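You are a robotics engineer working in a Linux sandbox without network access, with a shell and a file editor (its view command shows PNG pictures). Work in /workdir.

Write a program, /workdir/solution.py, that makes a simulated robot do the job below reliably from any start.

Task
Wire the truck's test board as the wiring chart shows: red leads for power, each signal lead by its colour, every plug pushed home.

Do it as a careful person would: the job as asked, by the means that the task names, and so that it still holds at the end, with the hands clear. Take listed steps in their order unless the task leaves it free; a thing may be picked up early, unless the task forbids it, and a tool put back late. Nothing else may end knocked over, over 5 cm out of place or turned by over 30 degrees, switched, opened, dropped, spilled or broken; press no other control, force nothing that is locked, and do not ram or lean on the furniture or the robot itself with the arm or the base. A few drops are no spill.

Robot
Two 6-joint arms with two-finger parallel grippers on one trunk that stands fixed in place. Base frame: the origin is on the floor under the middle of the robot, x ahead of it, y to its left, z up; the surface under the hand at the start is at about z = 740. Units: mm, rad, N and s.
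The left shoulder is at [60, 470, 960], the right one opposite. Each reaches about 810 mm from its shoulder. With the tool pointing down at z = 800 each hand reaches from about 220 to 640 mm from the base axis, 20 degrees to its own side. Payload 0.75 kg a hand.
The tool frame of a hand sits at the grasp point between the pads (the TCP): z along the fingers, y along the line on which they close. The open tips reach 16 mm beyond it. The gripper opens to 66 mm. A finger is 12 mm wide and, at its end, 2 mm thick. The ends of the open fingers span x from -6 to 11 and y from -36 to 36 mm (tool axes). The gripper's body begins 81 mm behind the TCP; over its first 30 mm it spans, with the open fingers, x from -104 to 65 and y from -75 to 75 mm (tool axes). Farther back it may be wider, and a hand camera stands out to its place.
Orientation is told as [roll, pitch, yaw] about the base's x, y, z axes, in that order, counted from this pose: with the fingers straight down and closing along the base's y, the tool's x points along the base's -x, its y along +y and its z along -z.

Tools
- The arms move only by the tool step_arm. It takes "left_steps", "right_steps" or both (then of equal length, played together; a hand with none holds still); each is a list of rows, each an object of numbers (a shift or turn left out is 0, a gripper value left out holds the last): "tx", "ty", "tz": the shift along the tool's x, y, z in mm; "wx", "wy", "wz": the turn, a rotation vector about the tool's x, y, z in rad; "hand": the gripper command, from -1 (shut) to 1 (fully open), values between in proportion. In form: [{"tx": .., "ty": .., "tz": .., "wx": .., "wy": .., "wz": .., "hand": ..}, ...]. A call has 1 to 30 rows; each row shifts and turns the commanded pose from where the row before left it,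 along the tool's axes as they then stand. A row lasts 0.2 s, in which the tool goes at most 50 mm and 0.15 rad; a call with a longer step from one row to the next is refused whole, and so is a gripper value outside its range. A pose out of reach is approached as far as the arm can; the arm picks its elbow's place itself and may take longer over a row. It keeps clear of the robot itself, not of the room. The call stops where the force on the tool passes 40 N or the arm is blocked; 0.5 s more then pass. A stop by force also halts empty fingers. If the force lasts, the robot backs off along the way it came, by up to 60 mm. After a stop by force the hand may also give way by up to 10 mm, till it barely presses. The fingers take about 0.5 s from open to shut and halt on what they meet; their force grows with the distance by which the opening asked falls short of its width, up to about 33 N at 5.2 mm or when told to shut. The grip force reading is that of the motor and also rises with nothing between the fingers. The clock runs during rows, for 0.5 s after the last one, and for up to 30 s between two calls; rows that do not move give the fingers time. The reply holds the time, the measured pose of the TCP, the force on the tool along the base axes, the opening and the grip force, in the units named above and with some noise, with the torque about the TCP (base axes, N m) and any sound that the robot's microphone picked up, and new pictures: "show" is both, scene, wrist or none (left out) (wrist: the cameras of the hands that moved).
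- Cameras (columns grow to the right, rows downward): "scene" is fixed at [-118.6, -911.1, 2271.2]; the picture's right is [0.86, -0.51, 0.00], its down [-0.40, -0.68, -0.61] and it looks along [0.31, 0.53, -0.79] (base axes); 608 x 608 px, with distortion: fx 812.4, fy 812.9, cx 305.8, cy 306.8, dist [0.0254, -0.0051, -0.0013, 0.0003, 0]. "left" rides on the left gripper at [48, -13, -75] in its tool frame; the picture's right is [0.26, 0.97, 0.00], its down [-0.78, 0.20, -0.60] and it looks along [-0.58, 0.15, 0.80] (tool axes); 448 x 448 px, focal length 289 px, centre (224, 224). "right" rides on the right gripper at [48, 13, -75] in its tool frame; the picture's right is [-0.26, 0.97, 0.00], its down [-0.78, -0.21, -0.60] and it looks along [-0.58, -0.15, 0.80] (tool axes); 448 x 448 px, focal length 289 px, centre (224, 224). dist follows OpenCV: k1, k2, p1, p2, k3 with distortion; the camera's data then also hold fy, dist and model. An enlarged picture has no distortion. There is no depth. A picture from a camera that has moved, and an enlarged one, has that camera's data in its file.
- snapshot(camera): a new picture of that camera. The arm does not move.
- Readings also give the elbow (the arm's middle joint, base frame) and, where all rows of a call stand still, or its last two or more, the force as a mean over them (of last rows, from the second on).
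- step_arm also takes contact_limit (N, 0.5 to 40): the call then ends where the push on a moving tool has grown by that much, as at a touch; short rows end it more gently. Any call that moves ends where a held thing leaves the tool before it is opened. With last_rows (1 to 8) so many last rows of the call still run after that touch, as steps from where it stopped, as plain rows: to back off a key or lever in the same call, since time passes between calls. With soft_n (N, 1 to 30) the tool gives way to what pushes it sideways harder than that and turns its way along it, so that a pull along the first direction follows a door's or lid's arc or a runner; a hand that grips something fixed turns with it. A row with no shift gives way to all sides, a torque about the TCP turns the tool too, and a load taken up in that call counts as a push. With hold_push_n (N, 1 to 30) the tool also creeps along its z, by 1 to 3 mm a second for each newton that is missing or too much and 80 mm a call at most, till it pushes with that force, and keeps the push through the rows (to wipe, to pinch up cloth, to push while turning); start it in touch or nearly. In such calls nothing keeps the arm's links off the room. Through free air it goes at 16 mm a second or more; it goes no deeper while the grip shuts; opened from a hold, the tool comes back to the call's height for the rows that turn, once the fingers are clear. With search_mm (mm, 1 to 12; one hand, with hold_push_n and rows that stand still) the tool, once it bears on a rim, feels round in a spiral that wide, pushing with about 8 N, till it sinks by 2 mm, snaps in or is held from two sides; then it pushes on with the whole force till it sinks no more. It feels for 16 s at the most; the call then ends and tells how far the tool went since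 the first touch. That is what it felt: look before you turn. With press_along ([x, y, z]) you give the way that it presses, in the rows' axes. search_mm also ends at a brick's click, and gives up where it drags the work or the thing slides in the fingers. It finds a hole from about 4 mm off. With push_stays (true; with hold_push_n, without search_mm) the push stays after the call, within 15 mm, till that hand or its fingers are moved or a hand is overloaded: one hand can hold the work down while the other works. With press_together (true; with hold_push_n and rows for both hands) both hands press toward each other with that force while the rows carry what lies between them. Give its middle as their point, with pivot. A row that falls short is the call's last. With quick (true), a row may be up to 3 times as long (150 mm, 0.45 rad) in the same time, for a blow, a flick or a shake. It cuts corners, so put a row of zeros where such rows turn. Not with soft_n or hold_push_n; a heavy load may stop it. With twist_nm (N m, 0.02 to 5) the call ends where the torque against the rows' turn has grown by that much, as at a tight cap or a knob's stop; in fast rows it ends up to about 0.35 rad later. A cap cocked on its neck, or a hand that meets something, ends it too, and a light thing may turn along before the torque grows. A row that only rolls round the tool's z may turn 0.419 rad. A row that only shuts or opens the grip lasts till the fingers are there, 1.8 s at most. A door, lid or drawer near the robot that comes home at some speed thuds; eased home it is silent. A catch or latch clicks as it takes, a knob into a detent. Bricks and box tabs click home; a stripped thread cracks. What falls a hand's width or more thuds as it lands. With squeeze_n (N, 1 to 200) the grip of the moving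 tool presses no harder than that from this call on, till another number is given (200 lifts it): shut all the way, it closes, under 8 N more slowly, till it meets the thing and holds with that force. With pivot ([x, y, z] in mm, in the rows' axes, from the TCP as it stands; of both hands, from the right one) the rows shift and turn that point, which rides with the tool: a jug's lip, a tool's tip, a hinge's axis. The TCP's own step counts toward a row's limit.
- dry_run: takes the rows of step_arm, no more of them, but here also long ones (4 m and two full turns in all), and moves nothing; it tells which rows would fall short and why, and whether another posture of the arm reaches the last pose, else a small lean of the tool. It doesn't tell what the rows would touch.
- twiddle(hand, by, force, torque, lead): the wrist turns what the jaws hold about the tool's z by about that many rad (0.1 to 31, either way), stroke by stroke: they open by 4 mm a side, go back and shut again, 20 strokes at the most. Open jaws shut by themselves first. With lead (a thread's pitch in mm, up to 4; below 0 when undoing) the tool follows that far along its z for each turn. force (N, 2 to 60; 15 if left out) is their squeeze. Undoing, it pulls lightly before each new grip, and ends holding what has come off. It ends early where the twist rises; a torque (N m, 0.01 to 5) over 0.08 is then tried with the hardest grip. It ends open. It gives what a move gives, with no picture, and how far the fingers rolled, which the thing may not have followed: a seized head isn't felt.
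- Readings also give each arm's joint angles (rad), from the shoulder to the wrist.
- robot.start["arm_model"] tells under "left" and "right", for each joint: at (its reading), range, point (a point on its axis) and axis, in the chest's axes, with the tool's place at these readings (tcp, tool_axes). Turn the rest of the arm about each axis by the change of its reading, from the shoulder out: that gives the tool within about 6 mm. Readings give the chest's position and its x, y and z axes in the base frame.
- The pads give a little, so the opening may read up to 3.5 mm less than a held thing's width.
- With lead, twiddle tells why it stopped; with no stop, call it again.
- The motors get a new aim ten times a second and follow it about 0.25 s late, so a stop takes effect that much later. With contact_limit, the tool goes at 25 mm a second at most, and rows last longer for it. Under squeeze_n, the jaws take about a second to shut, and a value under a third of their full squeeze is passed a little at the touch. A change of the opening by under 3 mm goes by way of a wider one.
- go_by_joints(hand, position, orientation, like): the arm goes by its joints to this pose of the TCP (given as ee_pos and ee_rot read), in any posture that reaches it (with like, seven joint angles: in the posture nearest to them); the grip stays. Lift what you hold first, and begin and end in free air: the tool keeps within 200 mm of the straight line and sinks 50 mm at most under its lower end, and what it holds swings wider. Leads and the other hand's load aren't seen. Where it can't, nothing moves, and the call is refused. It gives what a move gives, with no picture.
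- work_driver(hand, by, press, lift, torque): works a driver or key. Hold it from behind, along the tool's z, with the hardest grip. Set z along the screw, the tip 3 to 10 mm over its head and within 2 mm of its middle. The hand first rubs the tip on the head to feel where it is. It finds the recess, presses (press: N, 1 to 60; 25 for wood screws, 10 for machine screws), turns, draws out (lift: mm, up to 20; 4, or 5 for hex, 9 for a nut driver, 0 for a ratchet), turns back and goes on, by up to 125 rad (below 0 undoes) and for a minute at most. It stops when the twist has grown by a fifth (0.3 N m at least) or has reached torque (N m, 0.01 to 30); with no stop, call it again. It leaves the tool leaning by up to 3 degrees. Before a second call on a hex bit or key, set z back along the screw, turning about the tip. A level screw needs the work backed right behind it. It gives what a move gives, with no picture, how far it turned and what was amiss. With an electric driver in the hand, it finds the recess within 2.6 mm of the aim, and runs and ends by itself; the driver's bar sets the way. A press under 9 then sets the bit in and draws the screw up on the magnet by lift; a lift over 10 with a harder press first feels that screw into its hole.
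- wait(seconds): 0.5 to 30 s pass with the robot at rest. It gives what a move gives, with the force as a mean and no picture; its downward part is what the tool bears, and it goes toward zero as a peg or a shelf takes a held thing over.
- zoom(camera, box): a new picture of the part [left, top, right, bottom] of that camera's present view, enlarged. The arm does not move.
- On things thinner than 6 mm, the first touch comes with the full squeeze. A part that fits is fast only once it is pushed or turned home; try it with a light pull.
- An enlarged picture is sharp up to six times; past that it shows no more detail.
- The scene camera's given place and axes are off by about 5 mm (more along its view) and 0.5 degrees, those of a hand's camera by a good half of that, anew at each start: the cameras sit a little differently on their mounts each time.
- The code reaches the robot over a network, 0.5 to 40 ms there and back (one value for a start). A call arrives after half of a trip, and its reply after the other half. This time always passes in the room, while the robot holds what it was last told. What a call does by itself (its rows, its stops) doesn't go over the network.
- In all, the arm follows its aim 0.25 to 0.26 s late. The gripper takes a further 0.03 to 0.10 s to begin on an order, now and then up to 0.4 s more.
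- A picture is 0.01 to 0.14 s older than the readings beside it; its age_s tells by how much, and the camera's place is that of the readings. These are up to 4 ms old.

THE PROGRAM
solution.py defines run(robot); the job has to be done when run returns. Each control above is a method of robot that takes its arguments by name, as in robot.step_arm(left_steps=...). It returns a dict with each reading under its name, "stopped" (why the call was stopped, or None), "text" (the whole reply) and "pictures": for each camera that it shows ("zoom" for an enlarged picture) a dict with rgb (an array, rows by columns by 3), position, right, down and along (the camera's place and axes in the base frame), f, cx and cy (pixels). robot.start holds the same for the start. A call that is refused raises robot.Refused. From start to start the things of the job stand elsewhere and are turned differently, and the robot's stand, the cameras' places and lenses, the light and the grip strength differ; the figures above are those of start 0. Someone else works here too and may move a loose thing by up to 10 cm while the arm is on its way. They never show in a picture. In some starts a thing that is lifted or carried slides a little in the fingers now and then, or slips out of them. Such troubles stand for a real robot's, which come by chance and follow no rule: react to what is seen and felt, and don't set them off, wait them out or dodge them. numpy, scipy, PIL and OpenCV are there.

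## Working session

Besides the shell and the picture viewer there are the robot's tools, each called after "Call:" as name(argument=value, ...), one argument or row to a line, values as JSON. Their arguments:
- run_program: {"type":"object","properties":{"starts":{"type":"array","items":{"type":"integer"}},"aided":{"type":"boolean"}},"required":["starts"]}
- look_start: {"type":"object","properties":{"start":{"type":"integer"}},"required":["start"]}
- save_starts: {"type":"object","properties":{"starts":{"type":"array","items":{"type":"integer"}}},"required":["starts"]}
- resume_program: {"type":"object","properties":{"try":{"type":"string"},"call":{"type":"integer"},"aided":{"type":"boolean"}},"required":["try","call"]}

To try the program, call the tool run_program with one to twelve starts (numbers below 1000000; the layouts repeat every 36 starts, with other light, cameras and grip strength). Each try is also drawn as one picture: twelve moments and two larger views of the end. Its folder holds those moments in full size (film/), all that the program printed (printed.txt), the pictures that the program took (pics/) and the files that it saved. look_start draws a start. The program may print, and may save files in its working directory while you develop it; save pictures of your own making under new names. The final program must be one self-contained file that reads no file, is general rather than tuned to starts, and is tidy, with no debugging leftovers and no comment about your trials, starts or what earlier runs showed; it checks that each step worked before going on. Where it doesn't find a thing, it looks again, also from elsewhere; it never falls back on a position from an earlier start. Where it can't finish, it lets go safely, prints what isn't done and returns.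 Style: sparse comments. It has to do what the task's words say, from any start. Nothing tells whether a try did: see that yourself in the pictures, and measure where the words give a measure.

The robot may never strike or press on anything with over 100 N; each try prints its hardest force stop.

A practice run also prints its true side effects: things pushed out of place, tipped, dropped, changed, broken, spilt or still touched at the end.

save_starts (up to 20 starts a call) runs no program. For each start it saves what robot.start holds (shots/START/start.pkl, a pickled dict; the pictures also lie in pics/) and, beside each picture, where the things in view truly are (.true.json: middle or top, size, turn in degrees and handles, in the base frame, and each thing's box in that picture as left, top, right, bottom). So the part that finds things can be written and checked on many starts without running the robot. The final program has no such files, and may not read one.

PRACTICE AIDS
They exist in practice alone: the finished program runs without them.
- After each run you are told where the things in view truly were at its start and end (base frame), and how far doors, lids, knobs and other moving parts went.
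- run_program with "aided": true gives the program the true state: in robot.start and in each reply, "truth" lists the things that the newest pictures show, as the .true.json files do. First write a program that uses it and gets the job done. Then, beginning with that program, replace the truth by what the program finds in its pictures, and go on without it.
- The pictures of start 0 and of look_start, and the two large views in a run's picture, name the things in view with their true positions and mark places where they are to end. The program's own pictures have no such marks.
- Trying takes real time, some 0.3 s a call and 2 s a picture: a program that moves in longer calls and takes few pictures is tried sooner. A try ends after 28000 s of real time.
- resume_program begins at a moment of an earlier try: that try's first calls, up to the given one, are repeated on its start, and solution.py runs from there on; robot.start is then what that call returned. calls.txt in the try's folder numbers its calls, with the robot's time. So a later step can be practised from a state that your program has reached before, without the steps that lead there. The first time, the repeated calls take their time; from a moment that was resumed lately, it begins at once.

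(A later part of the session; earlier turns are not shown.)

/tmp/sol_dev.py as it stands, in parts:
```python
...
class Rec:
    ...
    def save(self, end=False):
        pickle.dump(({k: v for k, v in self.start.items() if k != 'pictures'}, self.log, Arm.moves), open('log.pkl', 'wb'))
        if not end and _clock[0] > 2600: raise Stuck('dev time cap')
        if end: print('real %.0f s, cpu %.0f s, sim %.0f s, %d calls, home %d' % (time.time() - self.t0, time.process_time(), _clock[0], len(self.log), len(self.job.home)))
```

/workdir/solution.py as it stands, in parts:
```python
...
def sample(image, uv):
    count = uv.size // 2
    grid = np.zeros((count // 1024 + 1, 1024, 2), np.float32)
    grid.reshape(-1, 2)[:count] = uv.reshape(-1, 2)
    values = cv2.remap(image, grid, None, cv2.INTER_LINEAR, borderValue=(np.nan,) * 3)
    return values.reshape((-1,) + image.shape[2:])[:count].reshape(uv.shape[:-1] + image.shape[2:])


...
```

```bash
cd /workdir; sed -n 800,1110p solution.py; grep -n '#D\|note(\|dump' solution.py
```

```text
    Returns the pose and the share of the outline in sight that fits.
    """
    shape, M = shape_of(colour), start
    frame = np.kron(np.eye(2), start[:3, :3])
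    prior = frame @ np.diag(1 / np.array(spread, float) ** 2) @ frame.T
    images = view.mixed(MIXES[colour]), view.mixed(DARK)
    scale = view.f / max(apply(inverse(view.cam), M[:3, 3])[2], 30.0)
    blur = max(0.8, 0.15 * scale)
    share = 0.0
    for reach in reaches:
        points, normals, parts = plug_outline(view, shape, M, max(0.8 * scale, 1.5))
        if len(points) < 8:
            return M, 0.0
        points = apply(M, points)
        offsets = np.arange(-reach * scale - 2 * blur, reach * scale + 2 * blur, blur / 2)
        spots = view.project(points)[:, None] + normals[:, None] * offsets[:, None]
        profile = np.where(parts[:, None] == 2, sample(images[1], spots), sample(images[0], spots))
        response = -gaussian_filter1d(profile, 2, order=1, mode='nearest') * 5
        middle = np.isfinite(response[:, len(offsets) // 2])
        place, height = strongest(np.nan_to_num(response) * np.exp(-0.5 * (offsets / offsets[0]) ** 2), offsets)
        seen = middle & (height > 0.07)
        pull = np.einsum('ni,nij->nj', normals, view.motion(points))
        J = np.hstack([pull, np.cross(points - M[:3, 3], pull)])[seen]
        noise = np.hypot(0.3 * reach * scale, 0.3)
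        step, _, misfit = robust_fit(J, place[seen], noise, gap(start, M), prior)
        M = nudge(M, step)
        share = np.sum(misfit < 1.5) / (middle.sum() + 5)
    return M, share


def seek_plug(view, colour, guess, spread, strides):
    """Fits a plug; where the fit is poor, it starts anew from a stride away along and about the plug's axes."""
    M, share = fit_plug(view, colour, guess, spread)
    if share < (0.45 if colour == 'black' else 0.72):
        spread = np.maximum(spread, 0.6 * np.array(strides))
        for step in itertools.product(*[sorted({-stride, 0, stride}) for stride in strides]):
            other, value = fit_plug(view, colour, guess @ pose(turn(step[3:]), step[:3]), spread, (2.5, 1.5, 0.8, 0.5))
            M, share = (other, value) if value > max(share + 0.1, 0.5) else (M, share)
    return M, share


def colour_maps(even):
    """How much each pixel of a white-balanced picture is of each lead's colour, from 0 to 1."""
    r, g, b = np.moveaxis(even, -1, 0)
    top = np.maximum(even.max(-1), 0.25)
    u, v = (r - g) / top, ((r + g) / 2 - b) / top
    strength, hue = np.hypot(u, v), np.arctan2(v, u)
    maps = {}
    for name, (hue_u, hue_v) in HUES.items():
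        width = 0.2 if name in ('yellow', 'orange', 'red') else 0.4
        near = np.clip(2 - 2 * np.abs(wrap(hue - np.arctan2(hue_v, hue_u))) / width / 1.2, 0, 1)
        maps[name] = near * np.clip((strength / np.hypot(hue_u, hue_v) - 0.35) / 0.3, 0, 1)
    maps['black'] = np.clip((0.55 - top) / 0.15, 0, 1) * np.clip((0.4 - strength) / 0.15, 0, 1)
    return maps


def patch(xs, ys, step):
    return np.array(list(itertools.product(*[np.arange(low, high + 0.1, step) for low, high in (xs, ys)], [0])))


class Chart:
    """Pictures laid flat on a level, at one point a millimetre, and their colour maps."""

    def __init__(self, middle, half, level):
        xs, ys = (np.arange(m - h, m + h) for m, h in zip(middle, half))
        self.grid = np.stack(np.meshgrid(xs, ys, [level], indexing='ij'), -1)[:, :, 0]
        self.even, self.eyes = np.full((2,) + self.grid.shape, np.nan, np.float32)

    def enter(self, *views):
        """Takes over what the views show near their middle, and farther out where nothing is charted."""
        for view in views:
            even = sample(view.masked(view.balanced()), view.project(self.grid))
            central = np.abs(self.grid[..., 1] - view.cam[1, 3]) < 210
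            shown = cv2.erode(np.uint8(np.isfinite(even[..., 0])), np.ones((5, 5))) > 0
            new = shown & (central | np.isnan(self.even[..., 0]))
            self.even[new], self.eyes[new] = even[new], view.cam[:3, 3]
        self.seen = np.isfinite(self.even[..., 0])
        self.maps = colour_maps(np.nan_to_num(self.even, nan=1.0))
        return self

    def erase(self, low, high):
        self.even[(self.grid[..., 1] > low) & (self.grid[..., 1] < high)] = np.nan

    def at(self, image, points):
        return sample(image, (points[..., :2] - self.grid[0, 0, :2])[..., ::-1])

    def share(self, colour, points):
        return np.nan_to_num(self.at(self.maps[colour], points))

    def taken(self, points):
        """How much of anything lies on the table at the points."""
        return np.max([self.share(colour, points) for colour in self.maps], 0) * on_table(points, 3)

    def near(self, points, radius):
        """Marks what lies within a radius of any of the points."""
        mask = np.zeros(self.seen.shape, np.uint8)
        for row, column in (points - self.grid[0, 0, :2]).astype(int).tolist():
            cv2.circle(mask, (column, row), radius, 1, -1)
        return mask > 0

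    def least(self, image, points):
        return np.nan_to_num(self.at(image, points)).min(-1)

    def charted(self, points):
        """Where points above the chart's level appear on it."""
        eyes = self.at(self.eyes, points)
        shift = (points - eyes) * (self.grid[0, 0, 2] - points[:, 2:]) / (points - eyes)[:, 2:]
        return (points + np.nan_to_num(shift))[:, :2]


def distances(mask):
    """The distance from each point to what the mask marks."""
    return cv2.distanceTransform(np.uint8(~mask), cv2.DIST_L2, 3)


def on_table(points, margin):
    x, y = points[..., 0], points[..., 1]
    return (x < -8) & (x > TABLE_FRONT + margin) & (np.abs(y) < TABLE_SIDE - margin)


def cable_of(colour):
    return 'red' if colour == 'yellow' else colour


def find_plugs(chart, colour, least):
    """The plugs of a colour that lie on the table, as (score, pose), the best first. A clear one scores 1.5."""
    shape = shape_of(colour)
    own, dark = chart.maps[colour], chart.maps['black']
    cable = cv2.dilate(chart.maps[cable_of(colour)], np.ones((3, 3)))
    spots = np.argwhere((cv2.blur(own, (9, 9)) > 0.5) & on_table(chart.grid, 12 if colour == 'black' else 0))
    if not len(spots):
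        return []
    spots = spots[np.unique(spots // 2, axis=0, return_index=True)[1]]
    side, front, back = (6.5, 16, -9) if shape is POWER else (4, 10, -10)
    body = [(x, y * side) for x in np.linspace(back, min(front, 9), 7) for y in (-1, -0.4, 0.4, 1)]
    body += [(x, y) for x in np.arange(12, front + 1, 4) for y in (-4, 0, 4)]
    around = [(x, y * (side + 6)) for x in (-10, -5, 0, 5, 10) for y in (-1, 1)]
    around += [(x, y * side) for x in (back - 7, front + 7) for y in (-1.3, 1.3)]
    parts = [(own, body, 1.0), (own, around, -0.6), (dark, [(x, 0) for x in (-14, -16, -18)], 0.25),
             (cable, [(x, 0) for x in (-25, -28, -31, -34)], 0.3), (own, [(x, 0) for x in (27, 30, 33)], -0.1)]
    headings = np.arange(36) * np.pi / 18
    turns = np.array([turn(Z * heading)[:2, :2] for heading in headings])
    places, scores = chart.grid[tuple(spots.T)], 0
    for image, points, weight in parts:
        points = places[:, None, None, :2] + np.einsum('hij,nj->hni', turns, np.array(points, float))
        scores = scores + weight * np.nan_to_num(chart.at(image, points)).mean(2)
    scores[places[:, :1] - 26 * np.cos(headings) > -8] = 0
    best, found = scores.max(1), []
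    while best.max() > least + 0.15 * (colour == 'black'):
        k = best.argmax()
        M = pose(turn(Z * headings[scores[k].argmax()]), places[k])
        found.append((best[k], M))
        along, across, _ = apply(inverse(M), places).T
        best[(along > back - 17) & (along < front + 8) & (np.abs(across) < side + 5)] = 0
    return found


# ---------------------------------------------------------------- cables

LEAD = 308.0
STRIDE = 4.0


def cable_end(chart, plug):
    """Where a plug's cable leaves it and its heading there, as they appear on the chart."""
    near, far = chart.charted(apply(plug.pose, np.array([0, -10])[:, None] * X + plug.shape.tail * X))
    return np.r_[near, np.arctan2(*(far - near)[::-1])]


def resampled(path, count):
    reach = np.r_[0, np.cumsum(np.linalg.norm(np.diff(path, axis=0), axis=1))]
    return np.array([np.interp(np.linspace(0, reach[-1], count), reach, column) for column in path.T]).T


def follow_cable(chart, miss, start, ends):
    """The best smooth runs, as long as a lead, from one cable end to each of the others, as (cost, path).

    The run to its own end is the one that may stop anywhere.
    """
    bends = np.array([-0.34, -0.22, -0.12, -0.05, 0, 0.05, 0.12, 0.22, 0.34])
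    paths, heading, curve, cost = start[None, None, :2], start[2:], np.zeros(1), np.zeros(1)
    best = [(np.inf, None)] * len(ends)
    for length in np.arange(STRIDE, LEAD * 1.25, STRIDE):
        stiffness = 0.25 if length < 10 else 1.0
        cost = (cost[:, None] + stiffness * (10 * bends ** 2 + 25 * (bends - curve[:, None]) ** 2)).ravel()
        curve, heading = np.tile(bends, len(paths)), (heading[:, None] + bends).ravel()
        place = np.repeat(paths[:, -1], len(bends), 0) + STRIDE * np.c_[np.cos(heading), np.sin(heading)]
        cost += np.nan_to_num(chart.at(miss, place), nan=2.0)
        order = np.argsort(cost)[:4000]
        order = order[cost[order] < cost[order[0]] + 30]
        cells = np.c_[place[order] // 2, heading[order] // 0.16] @ [1e7, 1e3, 1]
        order = order[np.sort(np.unique(cells, return_index=True)[1])[:900]]
        paths = np.hstack([paths[order // len(bends)], place[order, None]])
        heading, curve, cost = heading[order], curve[order], cost[order]
        for k, end in enumerate(ends if length > LEAD * 0.75 else ()):
            total = cost * LEAD / length + ((length - LEAD) / 12) ** 2
            if (end != start).any():
                total += ((paths[:, -1] - end[:2]) ** 2).sum(1) / 9 + (wrap(heading - end[2] - np.pi) / 0.4) ** 2
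            if total.min() < best[k][0]:
                best[k] = total.min(), paths[total.argmin()]
    return best


def cable_misses(chart, colour):
    """For each point of the chart, how much speaks against a cable of this colour running through it."""
    own = np.minimum(cv2.GaussianBlur(chart.maps[colour], (0, 0), 1.0) / (0.8 if colour == 'red' else 0.6), 1)
    covered = np.max([image for name, image in chart.maps.items() if name != colour], 0)
    covered = np.maximum(cv2.dilate(covered, np.ones((3, 3))), ~chart.seen)
    return np.minimum(3.5 * (1 - own), 3.5 - 2.2 * covered).astype(np.float32)


def pairings(costs, left, single=40.0):
    """The cheapest way to pair up the numbers in `left`: its cost and its pairs."""
    @functools.cache
    def best(rest):
        if not rest:
            return 0.0, ()
        first, rest = rest[0], rest[1:]
        options = [(best(rest)[0] + single, best(rest)[1])]
        for k, other in enumerate(rest):
            cost, pairs = best(rest[:k] + rest[k + 1:])
            options.append((cost + costs[first, other], pairs + ((first, other),)))
        return min(options)

    return best(tuple(left))


class Plug:
    def __init__(self, colour, pose):
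        self.colour, self.shape, self.pose = colour, shape_of(colour), pose
        self.mate = self.socket = None
        self.clutter = 0


class Lead:
    """A lead as charted. `path` runs a millimetre a step from its first plug, which is the plugged one if any."""

    def __init__(self, plugs, cost, path):
        if plugs[-1].socket is not None and len(plugs) == 2:
            plugs, path = plugs[::-1], path[::-1]
        self.plugs, self.cost, self.colour, self.shape = plugs, cost, plugs[0].colour, plugs[0].shape
        self.loose = [plug for plug in plugs if plug.socket is None]
        self.socket, self.riders = plugs[0].socket, set()
        self.path = gaussian_filter1d(resampled(path, int(LEAD) + 1), 2, axis=0, mode='nearest')
        self.line, self.along, self.middle = self.path, unit(np.gradient(self.path, axis=0)), self.path[int(LEAD) // 2]
        self.winding = np.sum(wrap(np.diff(np.arctan2(self.along[:, 1], self.along[:, 0]))))
        self.colours = [cable_of(self.colour)] * len(self.path)
        xs = np.arange(self.shape.tail, self.shape.shoulder + 4)
        for plug in self.loose:
            self.line = np.vstack([self.line, apply(plug.pose, xs[:, None] * X)[:, :2]])
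            self.colours += [self.colour if x > -self.shape.shoulder else 'black' for x in xs]
        self.marks = np.vstack([self.path[::10]] + [plug.pose[:2, 3] for plug in self.loose])

    def unbroken(self, chart, k, near):
        """How even the cable looks around a point, along the stretch that `near` marks."""
        steps = np.flatnonzero(near[:len(self.path)] & (np.abs(np.arange(len(self.path)) - k) < 12))
        along = self.along[steps, None]
        points = self.path[steps, None] + along[..., ::-1] * [1, -1] * np.array([-0.7, 0, 0.7])[:, None]
        change = chart.at(chart.even, points + 0.8 * along) - chart.at(chart.even, points - 0.8 * along)
        return -np.log(np.nansum(change ** 2) + 0.01)

    def lies_on(self, chart, other):
        """Above zero if this lead lies on the other where they cross, below zero if it lies under it."""
        apart = np.linalg.norm(self.line[:, None] - other.line, axis=2)
        nearest, votes = apart.min(1), 0.0
        for i in np.flatnonzero((nearest < 0.8) & (nearest == minimum_filter1d(nearest, 25))):
            j = apart[i].argmin()
            if self.colours[i] != other.colours[j]:
                spot = self.line[max(i - 1, 0):i + 2]
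                votes += np.mean(chart.share(self.colours[i], spot) - chart.share(other.colours[j], spot))
            else:
                votes += np.tanh(self.unbroken(chart, i, nearest < 3) - other.unbroken(chart, j, apart.min(0) < 3))
        return votes


def run_between(chart, plugs):
    """The run of the cable between two plugs that are known to belong together."""
    start, end = (cable_end(chart, plug) for plug in plugs)
    return resampled(follow_cable(chart, cable_misses(chart, cable_of(plugs[0].colour)), start, [end])[0][1], 150)


def find_leads(chart, plugs, wired):
    """Joins plugs of one colour into leads, by the run of the cables and by what was known before.

    `wired` are the points that belong to finished leads.
    """
    miss = np.maximum(cable_misses(chart, cable_of(plugs[0].colour)), np.float32(1.3) * chart.near(wired, 3))
    ends = np.array([cable_end(chart, plug) for plug in plugs])
    runs = [follow_cable(chart, miss, end, ends) for end in ends]
    traced = np.array([[cost for cost, _ in row] for row in runs])
    costs = np.minimum(traced, 90)
    costs = 0.7 * np.minimum(costs, costs.T) + 0.3 * np.maximum(costs, costs.T)
    for (i, a), (j, b) in itertools.permutations(enumerate(plugs), 2):
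        along, across, _ = apply(inverse(a.pose), b.pose[:3, 3])
        loose = (a.socket is None) + (b.socket is None)
        abreast = loose == 2 and abs(along) < 8 and 34 < abs(across) < 50 and a.pose[:3, 0] @ b.pose[:3, 0] > 0.96
        parted = loose == 1 and a.mate not in plugs and b.mate not in plugs
        costs[i, j] -= 25 * (a.mate is b or a.shape is SIGNAL) + 15 * parted + 10 * abreast
        costs[i, j] += 100 * (not loose or np.hypot(along, across) > LEAD + 50)
    leads, single = [], set(range(len(plugs)))
    for i, j in pairings(costs, range(len(plugs)))[1]:
        i, j = (i, j) if traced[i, j] < traced[j, i] else (j, i)
        plugs[i].mate, plugs[j].mate = plugs[j], plugs[i]
        leads.append(Lead([plugs[i], plugs[j]], *runs[i][j]))
        single -= {i, j}
    return leads + [Lead([plugs[i]], *runs[i][i]) for i in single]


# ---------------------------------------------------------------- planning
```

```bash
cd /workdir; rm -rf dev_bak_033; cp -r dev dev_bak_033; cp solution.py final_033.py; python3 -c "
import random
s=random.sample(range(200,1000000),12); print(s,[x%36 for x in s])"; df -h /workdir | tail -1
```

```text
[507850, 120871, 939250, 26347, 647565, 611082, 393394, 767922, 693011, 963382, 530120, 888235] [34, 19, 10, 31, 33, 18, 22, 6, 11, 22, 20, 7]
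/dev/vda        252G   13G   69G  16% /
```

Call:
run_program(
  starts=[507850,120871,939250,26347,647565,611082,393394,767922,693011,963382,530120,888235],
)

```text
start 507850: the program ran to its end; ended at 1161 s after 725 calls; force stops 0; side effects: none; picture: runs/033_start507850/film.png
truly, at the start (base frame, mm): red power lead middle [399.0, 354.0, 743.0]; power plug middle [485.0, 395.0, 744.0], turned -77.0 degrees; power plug middle [495.0, 354.0, 744.0], turned -77.0 degrees; red power lead middle [396.0, 244.0, 743.0]; power plug middle [484.0, 279.0, 744.0], turned -81.0 degrees; power plug middle [490.0, 238.0, 744.0], turned -81.0 degrees; red power lead middle [267.0, 105.0, 743.0]; power plug middle [348.0, 154.0, 744.0], turned -72.0 degrees; power plug middle [361.0, 115.0, 744.0], turned -72.0 degrees; red power lead middle [407.0, 115.0, 743.0]; power plug middle [479.0, 180.0, 744.0], turned -85.0 degrees; power plug middle [483.0, 138.0, 744.0], turned -85.0 degrees; red power lead middle [339.0, -28.0, 743.0]; power plug middle [431.0, -2.0, 745.0], turned -87.0 degrees; power plug middle [433.0, -44.0, 744.0], turned -87.0 degrees; black signal lead middle [266.0, -269.0, 743.0]
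truly, at the end (base frame, mm): red power lead middle [434.0, 3.0, 759.0]; power plug middle [525.0, 45.0, 772.0], turned -90.0 degrees; power plug middle [525.0, -39.0, 772.0], turned -90.0 degrees; red power lead middle [437.0, 275.0, 757.0]; power plug middle [524.0, 339.0, 772.0], turned -90.0 degrees; power plug middle [524.0, 213.0, 772.0], turned -90.0 degrees; red power lead middle [441.0, 212.0, 761.0]; power plug middle [524.0, 297.0, 772.0], turned -90.0 degrees; power plug middle [524.0, 129.0, 772.0], turned -90.0 degrees; red power lead middle [441.0, 189.0, 758.0]; power plug middle [524.0, 255.0, 772.0], turned -90.0 degrees; power plug middle [524.0, 171.0, 772.0], turned -90.0 degrees; red power lead middle [434.0, 46.0, 758.0]; power plug middle [524.0, 87.0, 772.0], turned -90.0 degrees; power plug middle [525.0, 3.0, 772.0], turned -90.0 degrees; black signal lead middle [438.0, -140.0, 756.0]

start 120871: the program ran to its end; ended at 1174 s after 745 calls; force stops 0; side effects: none; picture: runs/033_start120871/film.png
truly, at the start (base frame, mm): red power lead middle [345.0, 432.0, 743.0]; power plug middle [440.0, 429.0, 744.0], turned -105.0 degrees; power plug middle [429.0, 388.0, 744.0], turned -105.0 degrees; red power lead middle [399.0, 361.0, 743.0]; power plug middle [493.0, 348.0, 744.0], turned -111.0 degrees; power plug middle [478.0, 308.0, 744.0], turned -111.0 degrees; red power lead middle [367.0, 236.0, 743.0]; power plug middle [462.0, 239.0, 744.0], turned -101.0 degrees; power plug middle [453.0, 198.0, 744.0], turned -101.0 degrees; red power lead middle [416.0, 151.0, 743.0]; power plug middle [511.0, 146.0, 744.0], turned -106.0 degrees; power plug middle [499.0, 106.0, 744.0], turned -106.0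 degrees; red power lead middle [388.0, -145.0, 743.0]; power plug middle [448.0, -71.0, 744.0], turned -52.0 degrees; power plug middle [474.0, -104.0, 744.0], turned -52.0 degrees; black signal lead middle [320.0, -272.0, 742.0]
truly, at the end (base frame, mm): red power lead middle [436.0, 326.0, 760.0]; power plug middle [524.0, 389.0, 772.0], turned -90.0 degrees; power plug middle [524.0, 263.0, 772.0], turned -90.0 degrees; red power lead middle [434.0, 53.0, 760.0]; power plug middle [525.0, 95.0, 772.0], turned -90.0 degrees; power plug middle [524.0, 11.0, 773.0], turned -90.0 degrees; red power lead middle [434.0, 263.0, 758.0]; power plug middle [524.0, 305.0, 772.0], turned -90.0 degrees; power plug middle [524.0, 221.0, 772.0], turned -90.0 degrees; red power lead middle [434.0, 94.0, 757.0]; power plug middle [524.0, 137.0, 772.0], turned -90.0 degrees; power plug middle [524.0, 53.0, 772.0], turned -90.0 degrees; red power lead middle [441.0, 264.0, 763.0]; power plug middle [524.0, 347.0, 772.0], turned -90.0 degrees; power plug middle [524.0, 179.0, 772.0], turned -90.0 degrees; black signal plug middle [527.0, -31.0, 772.0], turned -89.0 degrees

start 939250: the program ran to its end; ended at 1276 s after 789 calls; force stops 0; side effects: none; picture: runs/033_start939250/film.png
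truly, at the start (base frame, mm): red power lead middle [384.0, 424.0, 743.0]; power plug middle [443.0, 349.0, 744.0], turned -129.0 degrees; red power lead middle [418.0, 268.0, 744.0]; power plug middle [502.0, 297.0, 744.0], turned -70.0 degrees; power plug middle [515.0, 258.0, 744.0], turned -70.0 degrees; red power lead middle [338.0, 237.0, 744.0]; power plug middle [435.0, 242.0, 744.0], turned -100.0 degrees; power plug middle [424.0, 198.0, 745.0], turned -99.0 degrees; red power lead middle [401.0, 168.0, 743.0]; power plug middle [489.0, 133.0, 744.0], turned -124.0 degrees; power plug middle [465.0, 98.0, 744.0], turned -125.0 degrees; red power lead middle [303.0, 27.0, 743.0]; power plug middle [397.0, 45.0, 745.0], turned -92.0 degrees; power plug middle [395.0, 3.0, 744.0], turned -92.0 degrees; black signal lead middle [360.0, -229.0, 743.0]; black signal plug middle [448.0, -190.0, 745.0], turned -83.0 degrees
truly, at the end (base frame, mm): red power lead middle [437.0, 326.0, 758.0]; power plug middle [524.0, 389.0, 772.0], turned -90.0 degrees; power plug middle [525.0, 263.0, 772.0], turned -90.0 degrees; red power lead middle [436.0, 110.0, 759.0]; power plug middle [525.0, 137.0, 772.0], turned -90.0 degrees; power plug middle [525.0, 53.0, 772.0], turned -90.0 degrees; red power lead middle [435.0, 263.0, 759.0]; power plug middle [525.0, 221.0, 772.0], turned 90.0 degrees; power plug middle [525.0, 305.0, 772.0], turned 90.0 degrees; red power lead middle [441.0, 263.0, 762.0]; power plug middle [525.0, 347.0, 772.0], turned -90.0 degrees; power plug middle [524.0, 179.0, 772.0], turned -90.0 degrees; red power lead middle [434.0, 53.0, 758.0]; power plug middle [525.0, 95.0, 772.0], turned -90.0 degrees; power plug middle [525.0, 11.0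, 772.0], turned -90.0 degrees; black signal lead middle [442.0, -86.0, 760.0]

start 26347: the program ran to its end; ended at 1050 s after 687 calls; force stops 1, the hardest at 40 N; side effects: none; picture: runs/033_start26347/film.png
truly, at the start (base frame, mm): red power lead middle [407.0, 444.0, 743.0]; power plug middle [502.0, 453.0, 744.0], turned -98.0 degrees; power plug middle [496.0, 412.0, 744.0], turned -97.0 degrees; red power lead middle [403.0, 363.0, 743.0]; power plug middle [498.0, 355.0, 744.0], turned -108.0 degrees; power plug middle [484.0, 315.0, 744.0], turned -108.0 degrees; red power lead middle [403.0, 112.0, 743.0]; power plug middle [495.0, 136.0, 744.0], turned -87.0 degrees; power plug middle [497.0, 94.0, 744.0], turned -87.0 degrees; red power lead middle [262.0, 52.0, 743.0]; power plug middle [354.0, 76.0, 744.0], turned -88.0 degrees; power plug middle [356.0, 34.0, 744.0], turned -88.0 degrees; red power lead middle [372.0, 33.0, 744.0]; power plug middle [468.0, 40.0, 744.0], turned -103.0 degrees; power plug middle [458.0, -1.0, 744.0], turned -103.0 degrees; black signal lead middle [401.0, -222.0, 742.0]
truly, at the end (base frame, mm): red power lead middle [434.0, 53.0, 759.0]; power plug middle [525.0, 95.0, 772.0], turned -90.0 degrees; power plug middle [525.0, 11.0, 772.0], turned -90.0 degrees; red power lead middle [437.0, 326.0, 758.0]; power plug middle [524.0, 389.0, 772.0], turned -90.0 degrees; power plug middle [524.0, 263.0, 772.0], turned -90.0 degrees; red power lead middle [434.0, 264.0, 758.0]; power plug middle [524.0, 305.0, 772.0], turned -90.0 degrees; power plug middle [524.0, 221.0, 772.0], turned -90.0 degrees; red power lead middle [434.0, 95.0, 758.0]; power plug middle [524.0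, 137.0, 772.0], turned -90.0 degrees; power plug middle [524.0, 53.0, 772.0], turned -90.0 degrees; red power lead middle [441.0, 262.0, 762.0]; power plug middle [524.0, 347.0, 772.0], turned -90.0 degrees; power plug middle [524.0, 179.0, 772.0], turned -90.0 degrees; black signal lead middle [437.0, -93.0, 757.0]

start 647565: the program ran to its end; ended at 1032 s after 688 calls; force stops 1, the hardest at 40 N; side effects: none; picture: runs/033_start647565/film.png
truly, at the start (base frame, mm): red power lead middle [407.0, 285.0, 743.0]; power plug middle [468.0, 357.0, 744.0], turned -53.0 degrees; power plug middle [494.0, 324.0, 744.0], turned -53.0 degrees; red power lead middle [401.0, 223.0, 745.0]; power plug middle [488.0, 211.0, 744.0], turned -98.0 degrees; power plug middle [482.0, 169.0, 744.0], turned -98.0 degrees; red power lead middle [330.0, 206.0, 743.0]; power plug middle [424.0, 219.0, 744.0], turned -95.0 degrees; power plug middle [421.0, 177.0, 744.0], turned -95.0 degrees; red power lead middle [306.0, 103.0, 743.0]; power plug middle [395.0, 139.0, 744.0], turned -81.0 degrees; power plug middle [401.0, 97.0, 744.0], turned -81.0 degrees; red power lead middle [302.0, 31.0, 743.0]; power plug middle [393.0, 59.0, 744.0], turned -86.0 degrees; power plug middle [396.0, 17.0, 744.0], turned -86.0 degrees; black signal lead middle [398.0, -103.0, 742.0]
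truly, at the end (base frame, mm): red power lead middle [437.0, 328.0, 759.0]; power plug middle [525.0, 389.0, 772.0], turned -90.0 degrees; power plug middle [525.0, 263.0, 772.0], turned -90.0 degrees; red power lead middle [442.0, 274.0, 766.0]; power plug middle [524.0, 347.0, 772.0], turned -90.0 degrees; power plug middle [525.0, 179.0, 772.0], turned -90.0 degrees; red power lead middle [433.0, 263.0, 760.0]; power plug middle [524.0, 305.0, 772.0], turned -89.0 degrees; power plug middle [524.0, 221.0, 772.0], turned -90.0 degrees; red power lead middle [434.0, 95.0, 758.0]; power plug middle [525.0, 53.0, 772.0], turned -90.0 degrees; red power lead middle [434.0, 54.0, 759.0]; power plug middle [524.0, 95.0, 772.0], turned -90.0 degrees; power plug middle [524.0, 11.0, 772.0], turned -91.0 degrees; black signal lead middle [436.0, -93.0, 757.0]; black signal plug middle [527.0, -31.0, 772.0], turned -90.0 degrees

start 611082: the program ran to its end; ended at 1745 s after 1017 calls; force stops 3, the hardest at 40 N; side effects: none; picture: runs/033_start611082/film.png
truly, at the start (base frame, mm): red power lead middle [306.0, 342.0, 745.0]; power plug middle [399.0, 359.0, 745.0], turned -93.0 degrees; power plug middle [398.0, 317.0, 745.0], turned -92.0 degrees; red power lead middle [369.0, 334.0, 743.0]; power plug middle [460.0, 307.0, 744.0], turned -118.0 degrees; power plug middle [440.0, 271.0, 744.0], turned -119.0 degrees; red power lead middle [263.0, 184.0, 743.0]; power plug middle [358.0, 172.0, 744.0], turned -110.0 degrees; power plug middle [343.0, 133.0, 744.0], turned -110.0 degrees; red power lead middle [254.0, 82.0, 743.0]; power plug middle [349.0, 91.0, 744.0], turned -98.0 degrees; power plug middle [343.0, 49.0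, 744.0], turned -98.0 degrees; red power lead middle [353.0, -22.0, 745.0]; power plug middle [446.0, -44.0, 745.0], turned -117.0 degrees; power plug middle [427.0, -82.0, 744.0], turned -116.0 degrees; black signal lead middle [347.0, -335.0, 743.0]
truly, at the end (base frame, mm): red power lead middle [386.0, 276.0, 760.0]; power plug middle [474.0, 339.0, 772.0], turned -90.0 degrees; power plug middle [474.0, 213.0, 772.0], turned -90.0 degrees; red power lead middle [384.0, 47.0, 757.0]; power plug middle [474.0, 87.0, 772.0], turned -90.0 degrees; power plug middle [474.0, 3.0, 772.0], turned -90.0 degrees; red power lead middle [392.0, 213.0, 758.0]; power plug middle [474.0, 297.0, 772.0], turned -90.0 degrees; power plug middle [474.0, 129.0, 772.0], turned -90.0 degrees; red power lead middle [384.0, 213.0, 758.0]; power plug middle [474.0, 255.0, 772.0], turned -90.0 degrees; power plug middle [474.0, 171.0, 772.0], turned -90.0 degrees; red power lead middle [384.0, 0.0, 759.0]; power plug middle [475.0, 45.0, 772.0], turned -90.0 degrees; power plug middle [475.0, -39.0, 772.0], turned -90.0 degrees; black signal lead middle [395.0, -137.0, 763.0]

start 393394: the program ran to its end; ended at 1356 s after 839 calls; force stops 2, the hardest at 40 N; side effects: none; picture: runs/033_start393394/film.png
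truly, at the start (base frame, mm): red power lead middle [471.0, 340.0, 745.0]; power plug middle [547.0, 397.0, 744.0], turned -67.0 degrees; power plug middle [563.0, 358.0, 744.0], turned -67.0 degrees; red power lead middle [402.0, 435.0, 743.0]; power plug middle [489.0, 395.0, 744.0], turned -127.0 degrees; power plug middle [463.0, 362.0, 744.0], turned -127.0 degrees; red power lead middle [476.0, 237.0, 743.0]; power plug middle [559.0, 204.0, 744.0], turned -112.0 degrees; power plug middle [543.0, 165.0, 744.0], turned -112.0 degrees; red power lead middle [339.0, 172.0, 744.0]; power plug middle [420.0, 231.0, 744.0], turned -65.0 degrees; power plug middle [427.0, 193.0, 745.0], turned -61.0 degrees; red power lead middle [347.0, 114.0, 745.0]; power plug middle [433.0, 142.0, 744.0], turned -88.0 degrees; power plug middle [445.0, 105.0, 745.0], turned -84.0 degrees; black signal lead middle [439.0, -149.0, 743.0]
truly, at the end (base frame, mm): red power lead middle [486.0, 425.0, 765.0]; power plug middle [575.0, 489.0, 772.0], turned -90.0 degrees; power plug middle [575.0, 363.0, 772.0], turned -90.0 degrees; red power lead middle [484.0, 363.0, 758.0]; power plug middle [575.0, 405.0, 772.0], turned -90.0 degrees; power plug middle [575.0, 321.0, 772.0], turned -90.0 degrees; red power lead middle [491.0, 369.0, 763.0]; power plug middle [573.0, 447.0, 773.0], turned -91.0 degrees; power plug middle [575.0, 279.0, 772.0], turned -90.0 degrees; red power lead middle [484.0, 195.0, 758.0]; power plug middle [575.0, 237.0, 772.0], turned -90.0 degrees; red power lead middle [484.0, 153.0, 759.0]; power plug middle [575.0, 195.0, 772.0], turned -90.0 degrees; black signal lead middle [492.0, 6.0, 761.0]; purple signal lead middle [483.0, 4.0, 767.0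]; blue signal lead middle [486.0, -165.0, 760.0]

start 767922: the program ran to its end; ended at 1317 s after 861 calls; force stops 2, the hardest at 40 N; side effects: none; picture: runs/033_start767922/film.png
truly, at the start (base frame, mm): red power lead middle [384.0, 346.0, 743.0]; power plug middle [461.0, 402.0, 744.0], turned -67.0 degrees; power plug middle [477.0, 363.0, 744.0], turned -67.0 degrees; red power lead middle [421.0, 250.0, 743.0]; power plug middle [503.0, 299.0, 744.0], turned -72.0 degrees; power plug middle [515.0, 259.0, 744.0], turned -72.0 degrees; red power lead middle [354.0, 229.0, 744.0]; power plug middle [447.0, 250.0, 745.0], turned -89.0 degrees; power plug middle [446.0, 208.0, 744.0], turned -90.0 degrees; red power lead middle [348.0, 100.0, 743.0]; power plug middle [426.0, 154.0, 744.0], turned -68.0 degrees; power plug middle [442.0, 115.0, 744.0], turned -68.0 degrees; red power lead middle [345.0, 20.0, 744.0]; power plug middle [429.0, 64.0, 744.0], turned -75.0 degrees; power plug middle [439.0, 24.0, 745.0], turned -75.0 degrees; black signal lead middle [419.0, -325.0, 742.0]
truly, at the end (base frame, mm): red power lead middle [436.0, 326.0, 759.0]; power plug middle [524.0, 389.0, 772.0], turned -90.0 degrees; power plug middle [524.0, 263.0, 772.0], turned -91.0 degrees; red power lead middle [434.0, 263.0, 757.0]; power plug middle [525.0, 305.0, 772.0], turned -90.0 degrees; power plug middle [524.0, 221.0, 772.0], turned -90.0 degrees; red power lead middle [434.0, 55.0, 759.0]; power plug middle [524.0, 95.0, 772.0], turned -90.0 degrees; power plug middle [525.0, 11.0, 772.0], turned -90.0 degrees; red power lead middle [441.0, 262.0, 763.0]; power plug middle [524.0, 347.0, 773.0], turned -89.0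 degrees; power plug middle [525.0, 179.0, 772.0], turned -90.0 degrees; red power lead middle [434.0, 95.0, 758.0]; power plug middle [524.0, 53.0, 772.0], turned -90.0 degrees; black signal lead middle [436.0, -93.0, 759.0]; black signal plug middle [527.0, -31.0, 772.0], turned -90.0 degrees
Not done: the green lead between sockets 16 and 19, counted from the left.

start 693011: the program ran to its end; ended at 1266 s after 809 calls; force stops 1, the hardest at 40 N; side effects: none; picture: runs/033_start693011/film.png
truly, at the start (base frame, mm): red power lead middle [255.0, 388.0, 743.0]; power plug middle [350.0, 397.0, 744.0], turned -97.0 degrees; power plug middle [344.0, 356.0, 745.0], turned -97.0 degrees; red power lead middle [384.0, 336.0, 743.0]; power plug middle [478.0, 318.0, 744.0], turned -114.0 degrees; power plug middle [461.0, 280.0, 744.0], turned -114.0 degrees; red power lead middle [292.0, 255.0, 743.0]; power plug middle [382.0, 226.0, 744.0], turned -121.0 degrees; power plug middle [361.0, 190.0, 744.0], turned -121.0 degrees; red power lead middle [389.0, 120.0, 743.0]; power plug middle [465.0, 178.0, 744.0], turned -66.0 degrees; power plug middle [482.0, 139.0, 744.0], turned -66.0 degrees; red power lead middle [321.0, 30.0, 743.0]; power plug middle [416.0, 33.0, 744.0], turned -101.0 degrees; power plug middle [408.0, -8.0, 744.0], turned -101.0 degrees; black signal lead middle [410.0, -196.0, 742.0]
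truly, at the end (base frame, mm): red power lead middle [441.0, 265.0, 764.0]; power plug middle [525.0, 347.0, 772.0], turned -90.0 degrees; power plug middle [525.0, 179.0, 772.0], turned -90.0 degrees; red power lead middle [437.0, 326.0, 758.0]; power plug middle [525.0, 389.0, 772.0], turned -90.0 degrees; power plug middle [525.0, 263.0, 772.0], turned -90.0 degrees; red power lead middle [434.0, 262.0, 758.0]; power plug middle [524.0, 305.0, 772.0], turned -90.0 degrees; power plug middle [525.0, 221.0, 772.0], turned -90.0 degrees; red power lead middle [434.0, 95.0, 757.0]; power plug middle [525.0, 137.0, 772.0], turned -90.0 degrees; red power lead middle [434.0, 54.0, 759.0]; power plug middle [524.0, 11.0, 772.0], turned -91.0 degrees; black signal lead middle [437.0, -97.0, 757.0]; black signal plug middle [527.0, -31.0, 772.0], turned -89.0 degrees; black signal plug middle [527.0, -157.0, 772.0], turned -90.0 degrees

start 963382: the program ran to its end; ended at 1192 s after 753 calls; force stops 0; side effects: none; picture: runs/033_start963382/film.png
truly, at the start (base frame, mm): red power lead middle [471.0, 340.0, 745.0]; power plug middle [547.0, 397.0, 744.0], turned -67.0 degrees; power plug middle [563.0, 358.0, 744.0], turned -67.0 degrees; red power lead middle [402.0, 435.0, 743.0]; power plug middle [489.0, 395.0, 744.0], turned -127.0 degrees; power plug middle [463.0, 362.0, 744.0], turned -127.0 degrees; red power lead middle [476.0, 237.0, 743.0]; power plug middle [559.0, 204.0, 744.0], turned -112.0 degrees; power plug middle [543.0, 165.0, 744.0], turned -112.0 degrees; red power lead middle [339.0, 172.0, 744.0]; power plug middle [420.0, 231.0, 744.0], turned -65.0 degrees; power plug middle [427.0, 193.0, 745.0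], turned -61.0 degrees; red power lead middle [347.0, 114.0, 745.0]; power plug middle [433.0, 142.0, 744.0], turned -88.0 degrees; power plug middle [445.0, 105.0, 745.0], turned -84.0 degrees; black signal lead middle [439.0, -149.0, 743.0]
truly, at the end (base frame, mm): red power lead middle [491.0, 363.0, 764.0]; power plug middle [575.0, 447.0, 772.0], turned -90.0 degrees; power plug middle [575.0, 279.0, 772.0], turned -90.0 degrees; red power lead middle [484.0, 363.0, 757.0]; power plug middle [575.0, 405.0, 772.0], turned -90.0 degrees; power plug middle [574.0, 321.0, 772.0], turned -90.0 degrees; red power lead middle [486.0, 208.0, 758.0]; power plug middle [575.0, 153.0, 772.0], turned -90.0 degrees; red power lead middle [486.0, 426.0, 760.0]; power plug middle [575.0, 489.0, 772.0], turned -90.0 degrees; power plug middle [575.0, 363.0, 772.0], turned -90.0 degrees; red power lead middle [484.0, 154.0, 759.0]; power plug middle [575.0, 195.0, 772.0], turned -90.0 degrees; black signal lead middle [492.0, 10.0, 760.0]; black signal plug middle [577.0, -57.0, 772.0], turned -90.0 degrees; purple signal lead middle [483.0, 13.0, 759.0]

start 530120: the program ran to its end; ended at 1372 s after 854 calls; force stops 1, the hardest at 40 N; side effects: none; picture: runs/033_start530120/film.png
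truly, at the start (base frame, mm): red power lead middle [450.0, 321.0, 743.0]; power plug middle [538.0, 316.0, 744.0], turned -93.0 degrees; power plug middle [536.0, 274.0, 744.0], turned -93.0 degrees; red power lead middle [328.0, 282.0, 743.0]; power plug middle [422.0, 298.0, 744.0], turned -93.0 degrees; power plug middle [420.0, 256.0, 744.0], turned -93.0 degrees; red power lead middle [396.0, 240.0, 743.0]; power plug middle [482.0, 269.0, 744.0], turned -77.0 degrees; power plug middle [492.0, 228.0, 744.0], turned -77.0 degrees; red power lead middle [463.0, 191.0, 743.0]; power plug middle [561.0, 198.0, 744.0], turned -111.0 degrees; power plug middle [545.0, 159.0, 744.0], turned -111.0 degrees; red power lead middle [402.0, 10.0, 743.0]; power plug middle [497.0, 18.0, 744.0], turned -99.0 degrees; power plug middle [490.0, -23.0, 745.0], turned -99.0 degrees; black signal lead middle [471.0, -140.0, 742.0]
truly, at the end (base frame, mm): red power lead middle [488.0, 387.0, 758.0]; power plug middle [574.0, 439.0, 772.0], turned -90.0 degrees; power plug middle [574.0, 313.0, 772.0], turned -90.0 degrees; red power lead middle [484.0, 313.0, 758.0]; power plug middle [574.0, 355.0, 772.0], turned -90.0 degrees; power plug middle [574.0, 271.0, 772.0], turned -90.0 degrees; red power lead middle [491.0, 319.0, 762.0]; power plug middle [574.0, 397.0, 772.0], turned -90.0 degrees; power plug middle [574.0, 229.0, 772.0], turned -90.0 degrees; red power lead middle [486.0, 131.0, 758.0]; power plug middle [574.0, 103.0, 772.0], turned -90.0 degrees; red power lead middle [484.0, 103.0, 759.0]; power plug middle [574.0, 145.0, 772.0], turned -90.0 degrees; power plug middle [575.0, 61.0, 772.0], turned -90.0 degrees; black signal lead middle [487.0,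 -42.0, 761.0]; black signal plug middle [577.0, 19.0, 772.0], turned -90.0 degrees

start 888235: the program ran to its end; ended at 1111 s after 720 calls; force stops 0; side effects: none; picture: runs/033_start888235/film.png
truly, at the start (base frame, mm): red power lead middle [357.0, 411.0, 743.0]; power plug middle [447.0, 443.0, 744.0], turned -83.0 degrees; power plug middle [452.0, 401.0, 744.0], turned -83.0 degrees; red power lead middle [385.0, 292.0, 743.0]; power plug middle [453.0, 359.0, 744.0], turned -58.0 degrees; power plug middle [475.0, 323.0, 744.0], turned -58.0 degrees; red power lead middle [281.0, 125.0, 743.0]; power plug middle [340.0, 200.0, 744.0], turned -51.0 degrees; power plug middle [366.0, 167.0, 744.0], turned -51.0 degrees; red power lead middle [372.0, 148.0, 744.0]; power plug middle [465.0, 139.0, 744.0], turned -109.0 degrees; power plug middle [452.0, 99.0, 744.0], turned -109.0 degrees; red power lead middle [329.0, 54.0, 743.0]; power plug middle [424.0, 53.0, 744.0], turned -103.0 degrees; power plug middle [415.0, 12.0, 744.0], turned -103.0 degrees; black signal lead middle [419.0, -117.0, 742.0]
truly, at the end (base frame, mm): red power lead middle [434.0, 53.0, 759.0]; power plug middle [525.0, 95.0, 772.0], turned -90.0 degrees; power plug middle [525.0, 11.0, 772.0], turned -90.0 degrees; red power lead middle [437.0, 325.0, 757.0]; power plug middle [525.0, 389.0, 772.0], turned -90.0 degrees; power plug middle [525.0, 263.0, 772.0], turned -90.0 degrees; red power lead middle [442.0, 263.0, 759.0]; power plug middle [525.0, 347.0, 772.0], turned -90.0 degrees; power plug middle [525.0, 179.0, 772.0], turned -90.0 degrees; red power lead middle [435.0, 265.0, 761.0]; power plug middle [524.0, 305.0, 772.0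], turned -90.0 degrees; power plug middle [524.0, 221.0, 772.0], turned -90.0 degrees; red power lead middle [434.0, 95.0, 758.0]; power plug middle [525.0, 137.0, 772.0], turned -90.0 degrees; power plug middle [525.0, 53.0, 772.0], turned -90.0 degrees; black signal lead middle [437.0, -93.0, 755.0]
```

```bash
cd /workdir; ls runs/033_start767922; ls runs/033_start767922/film runs/033_start767922/pics | head -30; ls runs/033_start767922/pics | wc -l; tail -5 runs/033_start767922/calls.txt
```

```text
calls.txt
film
film.png
pics
printed.txt
solution.py
runs/033_start767922/film:
00_0s.png
01_46s.png
02_88s.png
03_132s.png
04_201s.png
05_307s.png
06_428s.png
07_606s.png
08_835s.png
09_977s.png
10_1141s.png
11_1317s.png

runs/033_start767922/pics:
000_left.json
000_left.png
000_right.json
000_right.png
000_scene.json
000_scene.png
001_zoom.json
001_zoom.png
002_zoom.json
002_zoom.png
004_left.json
004_left.png
005_zoom.json
005_zoom.png
008_right.json
440
857 1312.3 s step_arm
858 1312.3 s zoom
859 1314.9 s step_arm
860 1314.9 s zoom
861 1317.1 s step_arm
```

View /workdir/runs/033_start767922/film.png

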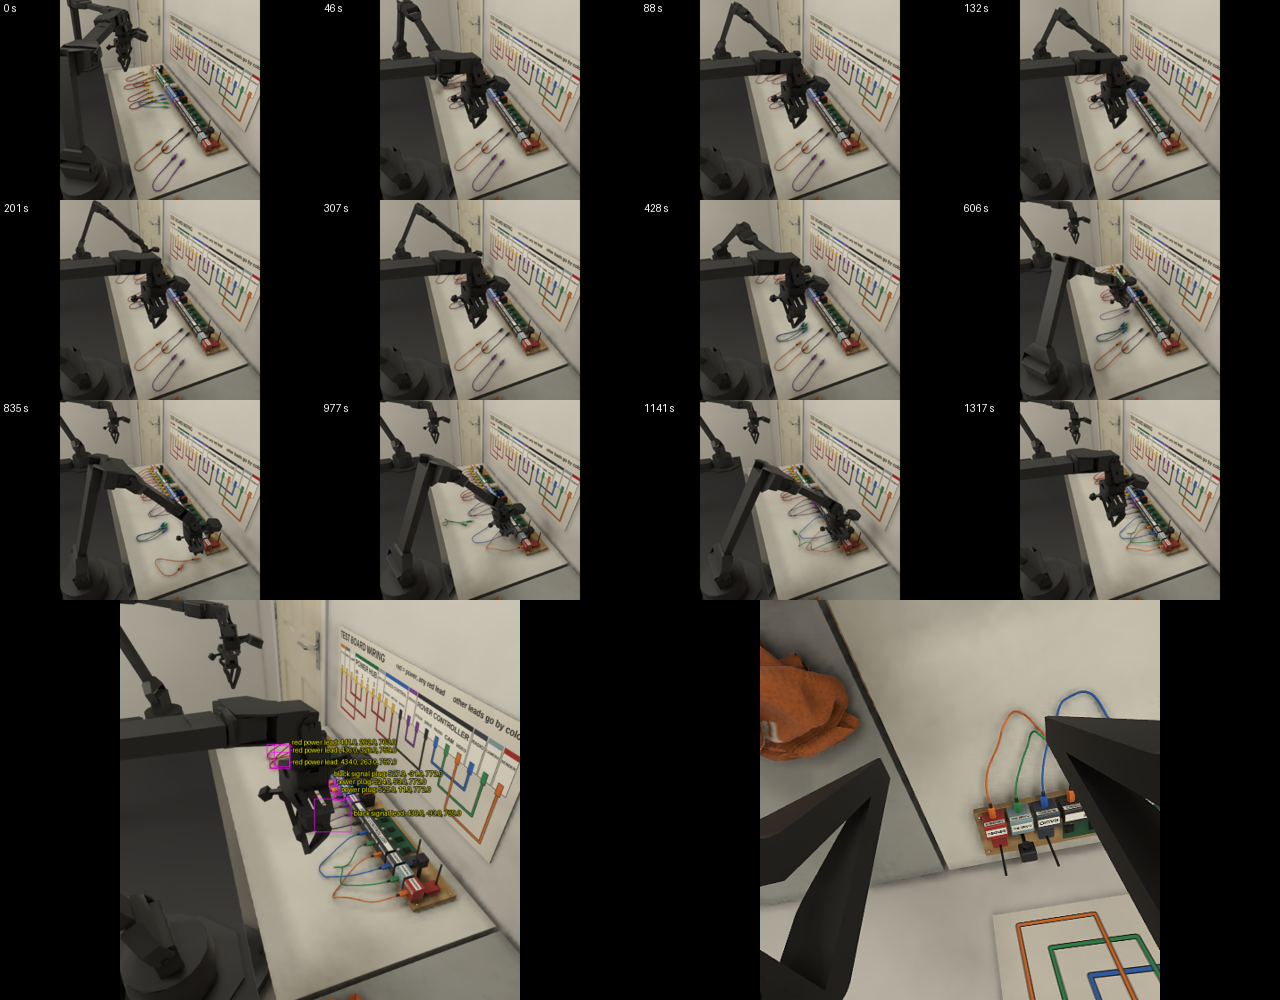

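```bash
cd /workdir; ls runs/033_start767922/pics/*.png | tail -32 | xargs -n1 basename | tr '\n' ' '; echo; tail -110 runs/033_start767922/calls.txt | awk '{printf "%s:%s:%s ", $1,$2,$4}'; python3 - <<'E'
from PIL import Image, ImageDraw
import glob
fs=sorted(glob.glob('runs/033_start767922/pics/*.png'))[-20:]
W=380
m=Image.new('RGB',(W*5,W*4))
for i,f in enumerate(fs):
    im=Image.open(f).convert('RGB').resize((W,W)); ImageDraw.Draw(im).text((3,3),f.split('/')[-1],fill=(255,0,0))
    m.paste(im,((i%5)*W,(i//5)*W))
m.save('out/m.png')
E
```

```text
766_zoom.png 770_zoom.png 773_right.png 774_zoom.png 782_zoom.png 792_zoom.png 801_zoom.png 809_zoom.png 818_zoom.png 831_zoom.png 832_zoom.png 835_right.png 837_zoom.png 841_zoom.png 844_right.png 845_zoom.png 857_zoom.png 859_zoom.png 862_zoom.png 864_zoom.png 867_right.png 869_zoom.png 883_zoom.png 885_zoom.png 888_zoom.png 890_zoom.png 893_right.png 895_zoom.png 909_zoom.png 911_zoom.png 914_zoom.png 916_zoom.png 
752:1164.3:step_arm 753:1165.6:step_arm 754:1167.7:step_arm 755:1167.8:zoom 756:1170.4:step_arm 757:1172.9:step_arm 758:1173.8:step_arm 759:1174.8:step_arm 760:1175.7:step_arm 761:1176.4:step_arm 762:1177.8:step_arm 763:1179.7:step_arm 764:1179.7:zoom 765:1182.3:step_arm 766:1184.8:step_arm 767:1187.4:step_arm 768:1188.3:step_arm 769:1189.2:step_arm 770:1190.2:step_arm 771:1191.1:step_arm 772:1192.0:step_arm 773:1192.8:step_arm 774:1193.7:step_arm 775:1195.0:step_arm 776:1198.6:step_arm 777:1198.6:zoom 778:1198.7:zoom 779:1204.2:step_arm 780:1204.3:snapshot 781:1206.7:step_arm 782:1206.7:zoom 783:1208.4:step_arm 784:1209.4:step_arm 785:1211.1:step_arm 786:1211.1:zoom 787:1215.9:step_arm 788:1217.8:step_arm 789:1217.9:snapshot 790:1218.0:zoom 791:1220.8:step_arm 792:1223.6:step_arm 793:1226.3:step_arm 794:1227.2:step_arm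 795:1228.2:step_arm 796:1229.1:step_arm 797:1230.0:step_arm 798:1230.7:step_arm 799:1231.7:step_arm 800:1233.0:step_arm 801:1236.7:step_arm 802:1236.7:zoom 803:1239.3:step_arm 804:1239.3:zoom 805:1242.0:step_arm 806:1244.8:step_arm 807:1244.8:zoom 808:1247.3:step_arm 809:1247.4:zoom 810:1249.5:step_arm 811:1253.0:step_arm 812:1253.1:snapshot 813:1255.1:step_arm 814:1255.1:zoom 815:1256.9:step_arm 816:1257.8:step_arm 817:1258.7:step_arm 818:1259.7:step_arm 819:1260.6:step_arm 820:1261.7:step_arm 821:1262.7:step_arm 822:1263.6:step_arm 823:1264.3:step_arm 824:1265.2:step_arm 825:1266.6:step_arm 826:1270.0:step_arm 827:1270.1:zoom 828:1272.6:step_arm 829:1272.7:zoom 830:1275.4:step_arm 831:1278.2:step_arm 832:1278.2:zoom 833:1280.7:step_arm 834:1280.8:zoom 835:1282.9:step_arm 836:1286.4:step_arm 837:1286.4:snapshot 838:1288.5:step_arm 839:1288.5:zoom 840:1290.2:step_arm 841:1291.2:step_arm 842:1292.1:step_arm 843:1293.0:step_arm 844:1294.0:step_arm 845:1294.9:step_arm 846:1295.8:step_arm 847:1296.8:step_arm 848:1297.7:step_arm 849:1298.5:step_arm 850:1299.5:step_arm 851:1300.8:step_arm 852:1304.2:step_arm 853:1304.2:zoom 854:1306.8:step_arm 855:1306.8:zoom 856:1309.5:step_arm 857:1312.3:step_arm 858:1312.3:zoom 859:1314.9:step_arm 860:1314.9:zoom 861:1317.1:step_arm 
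```

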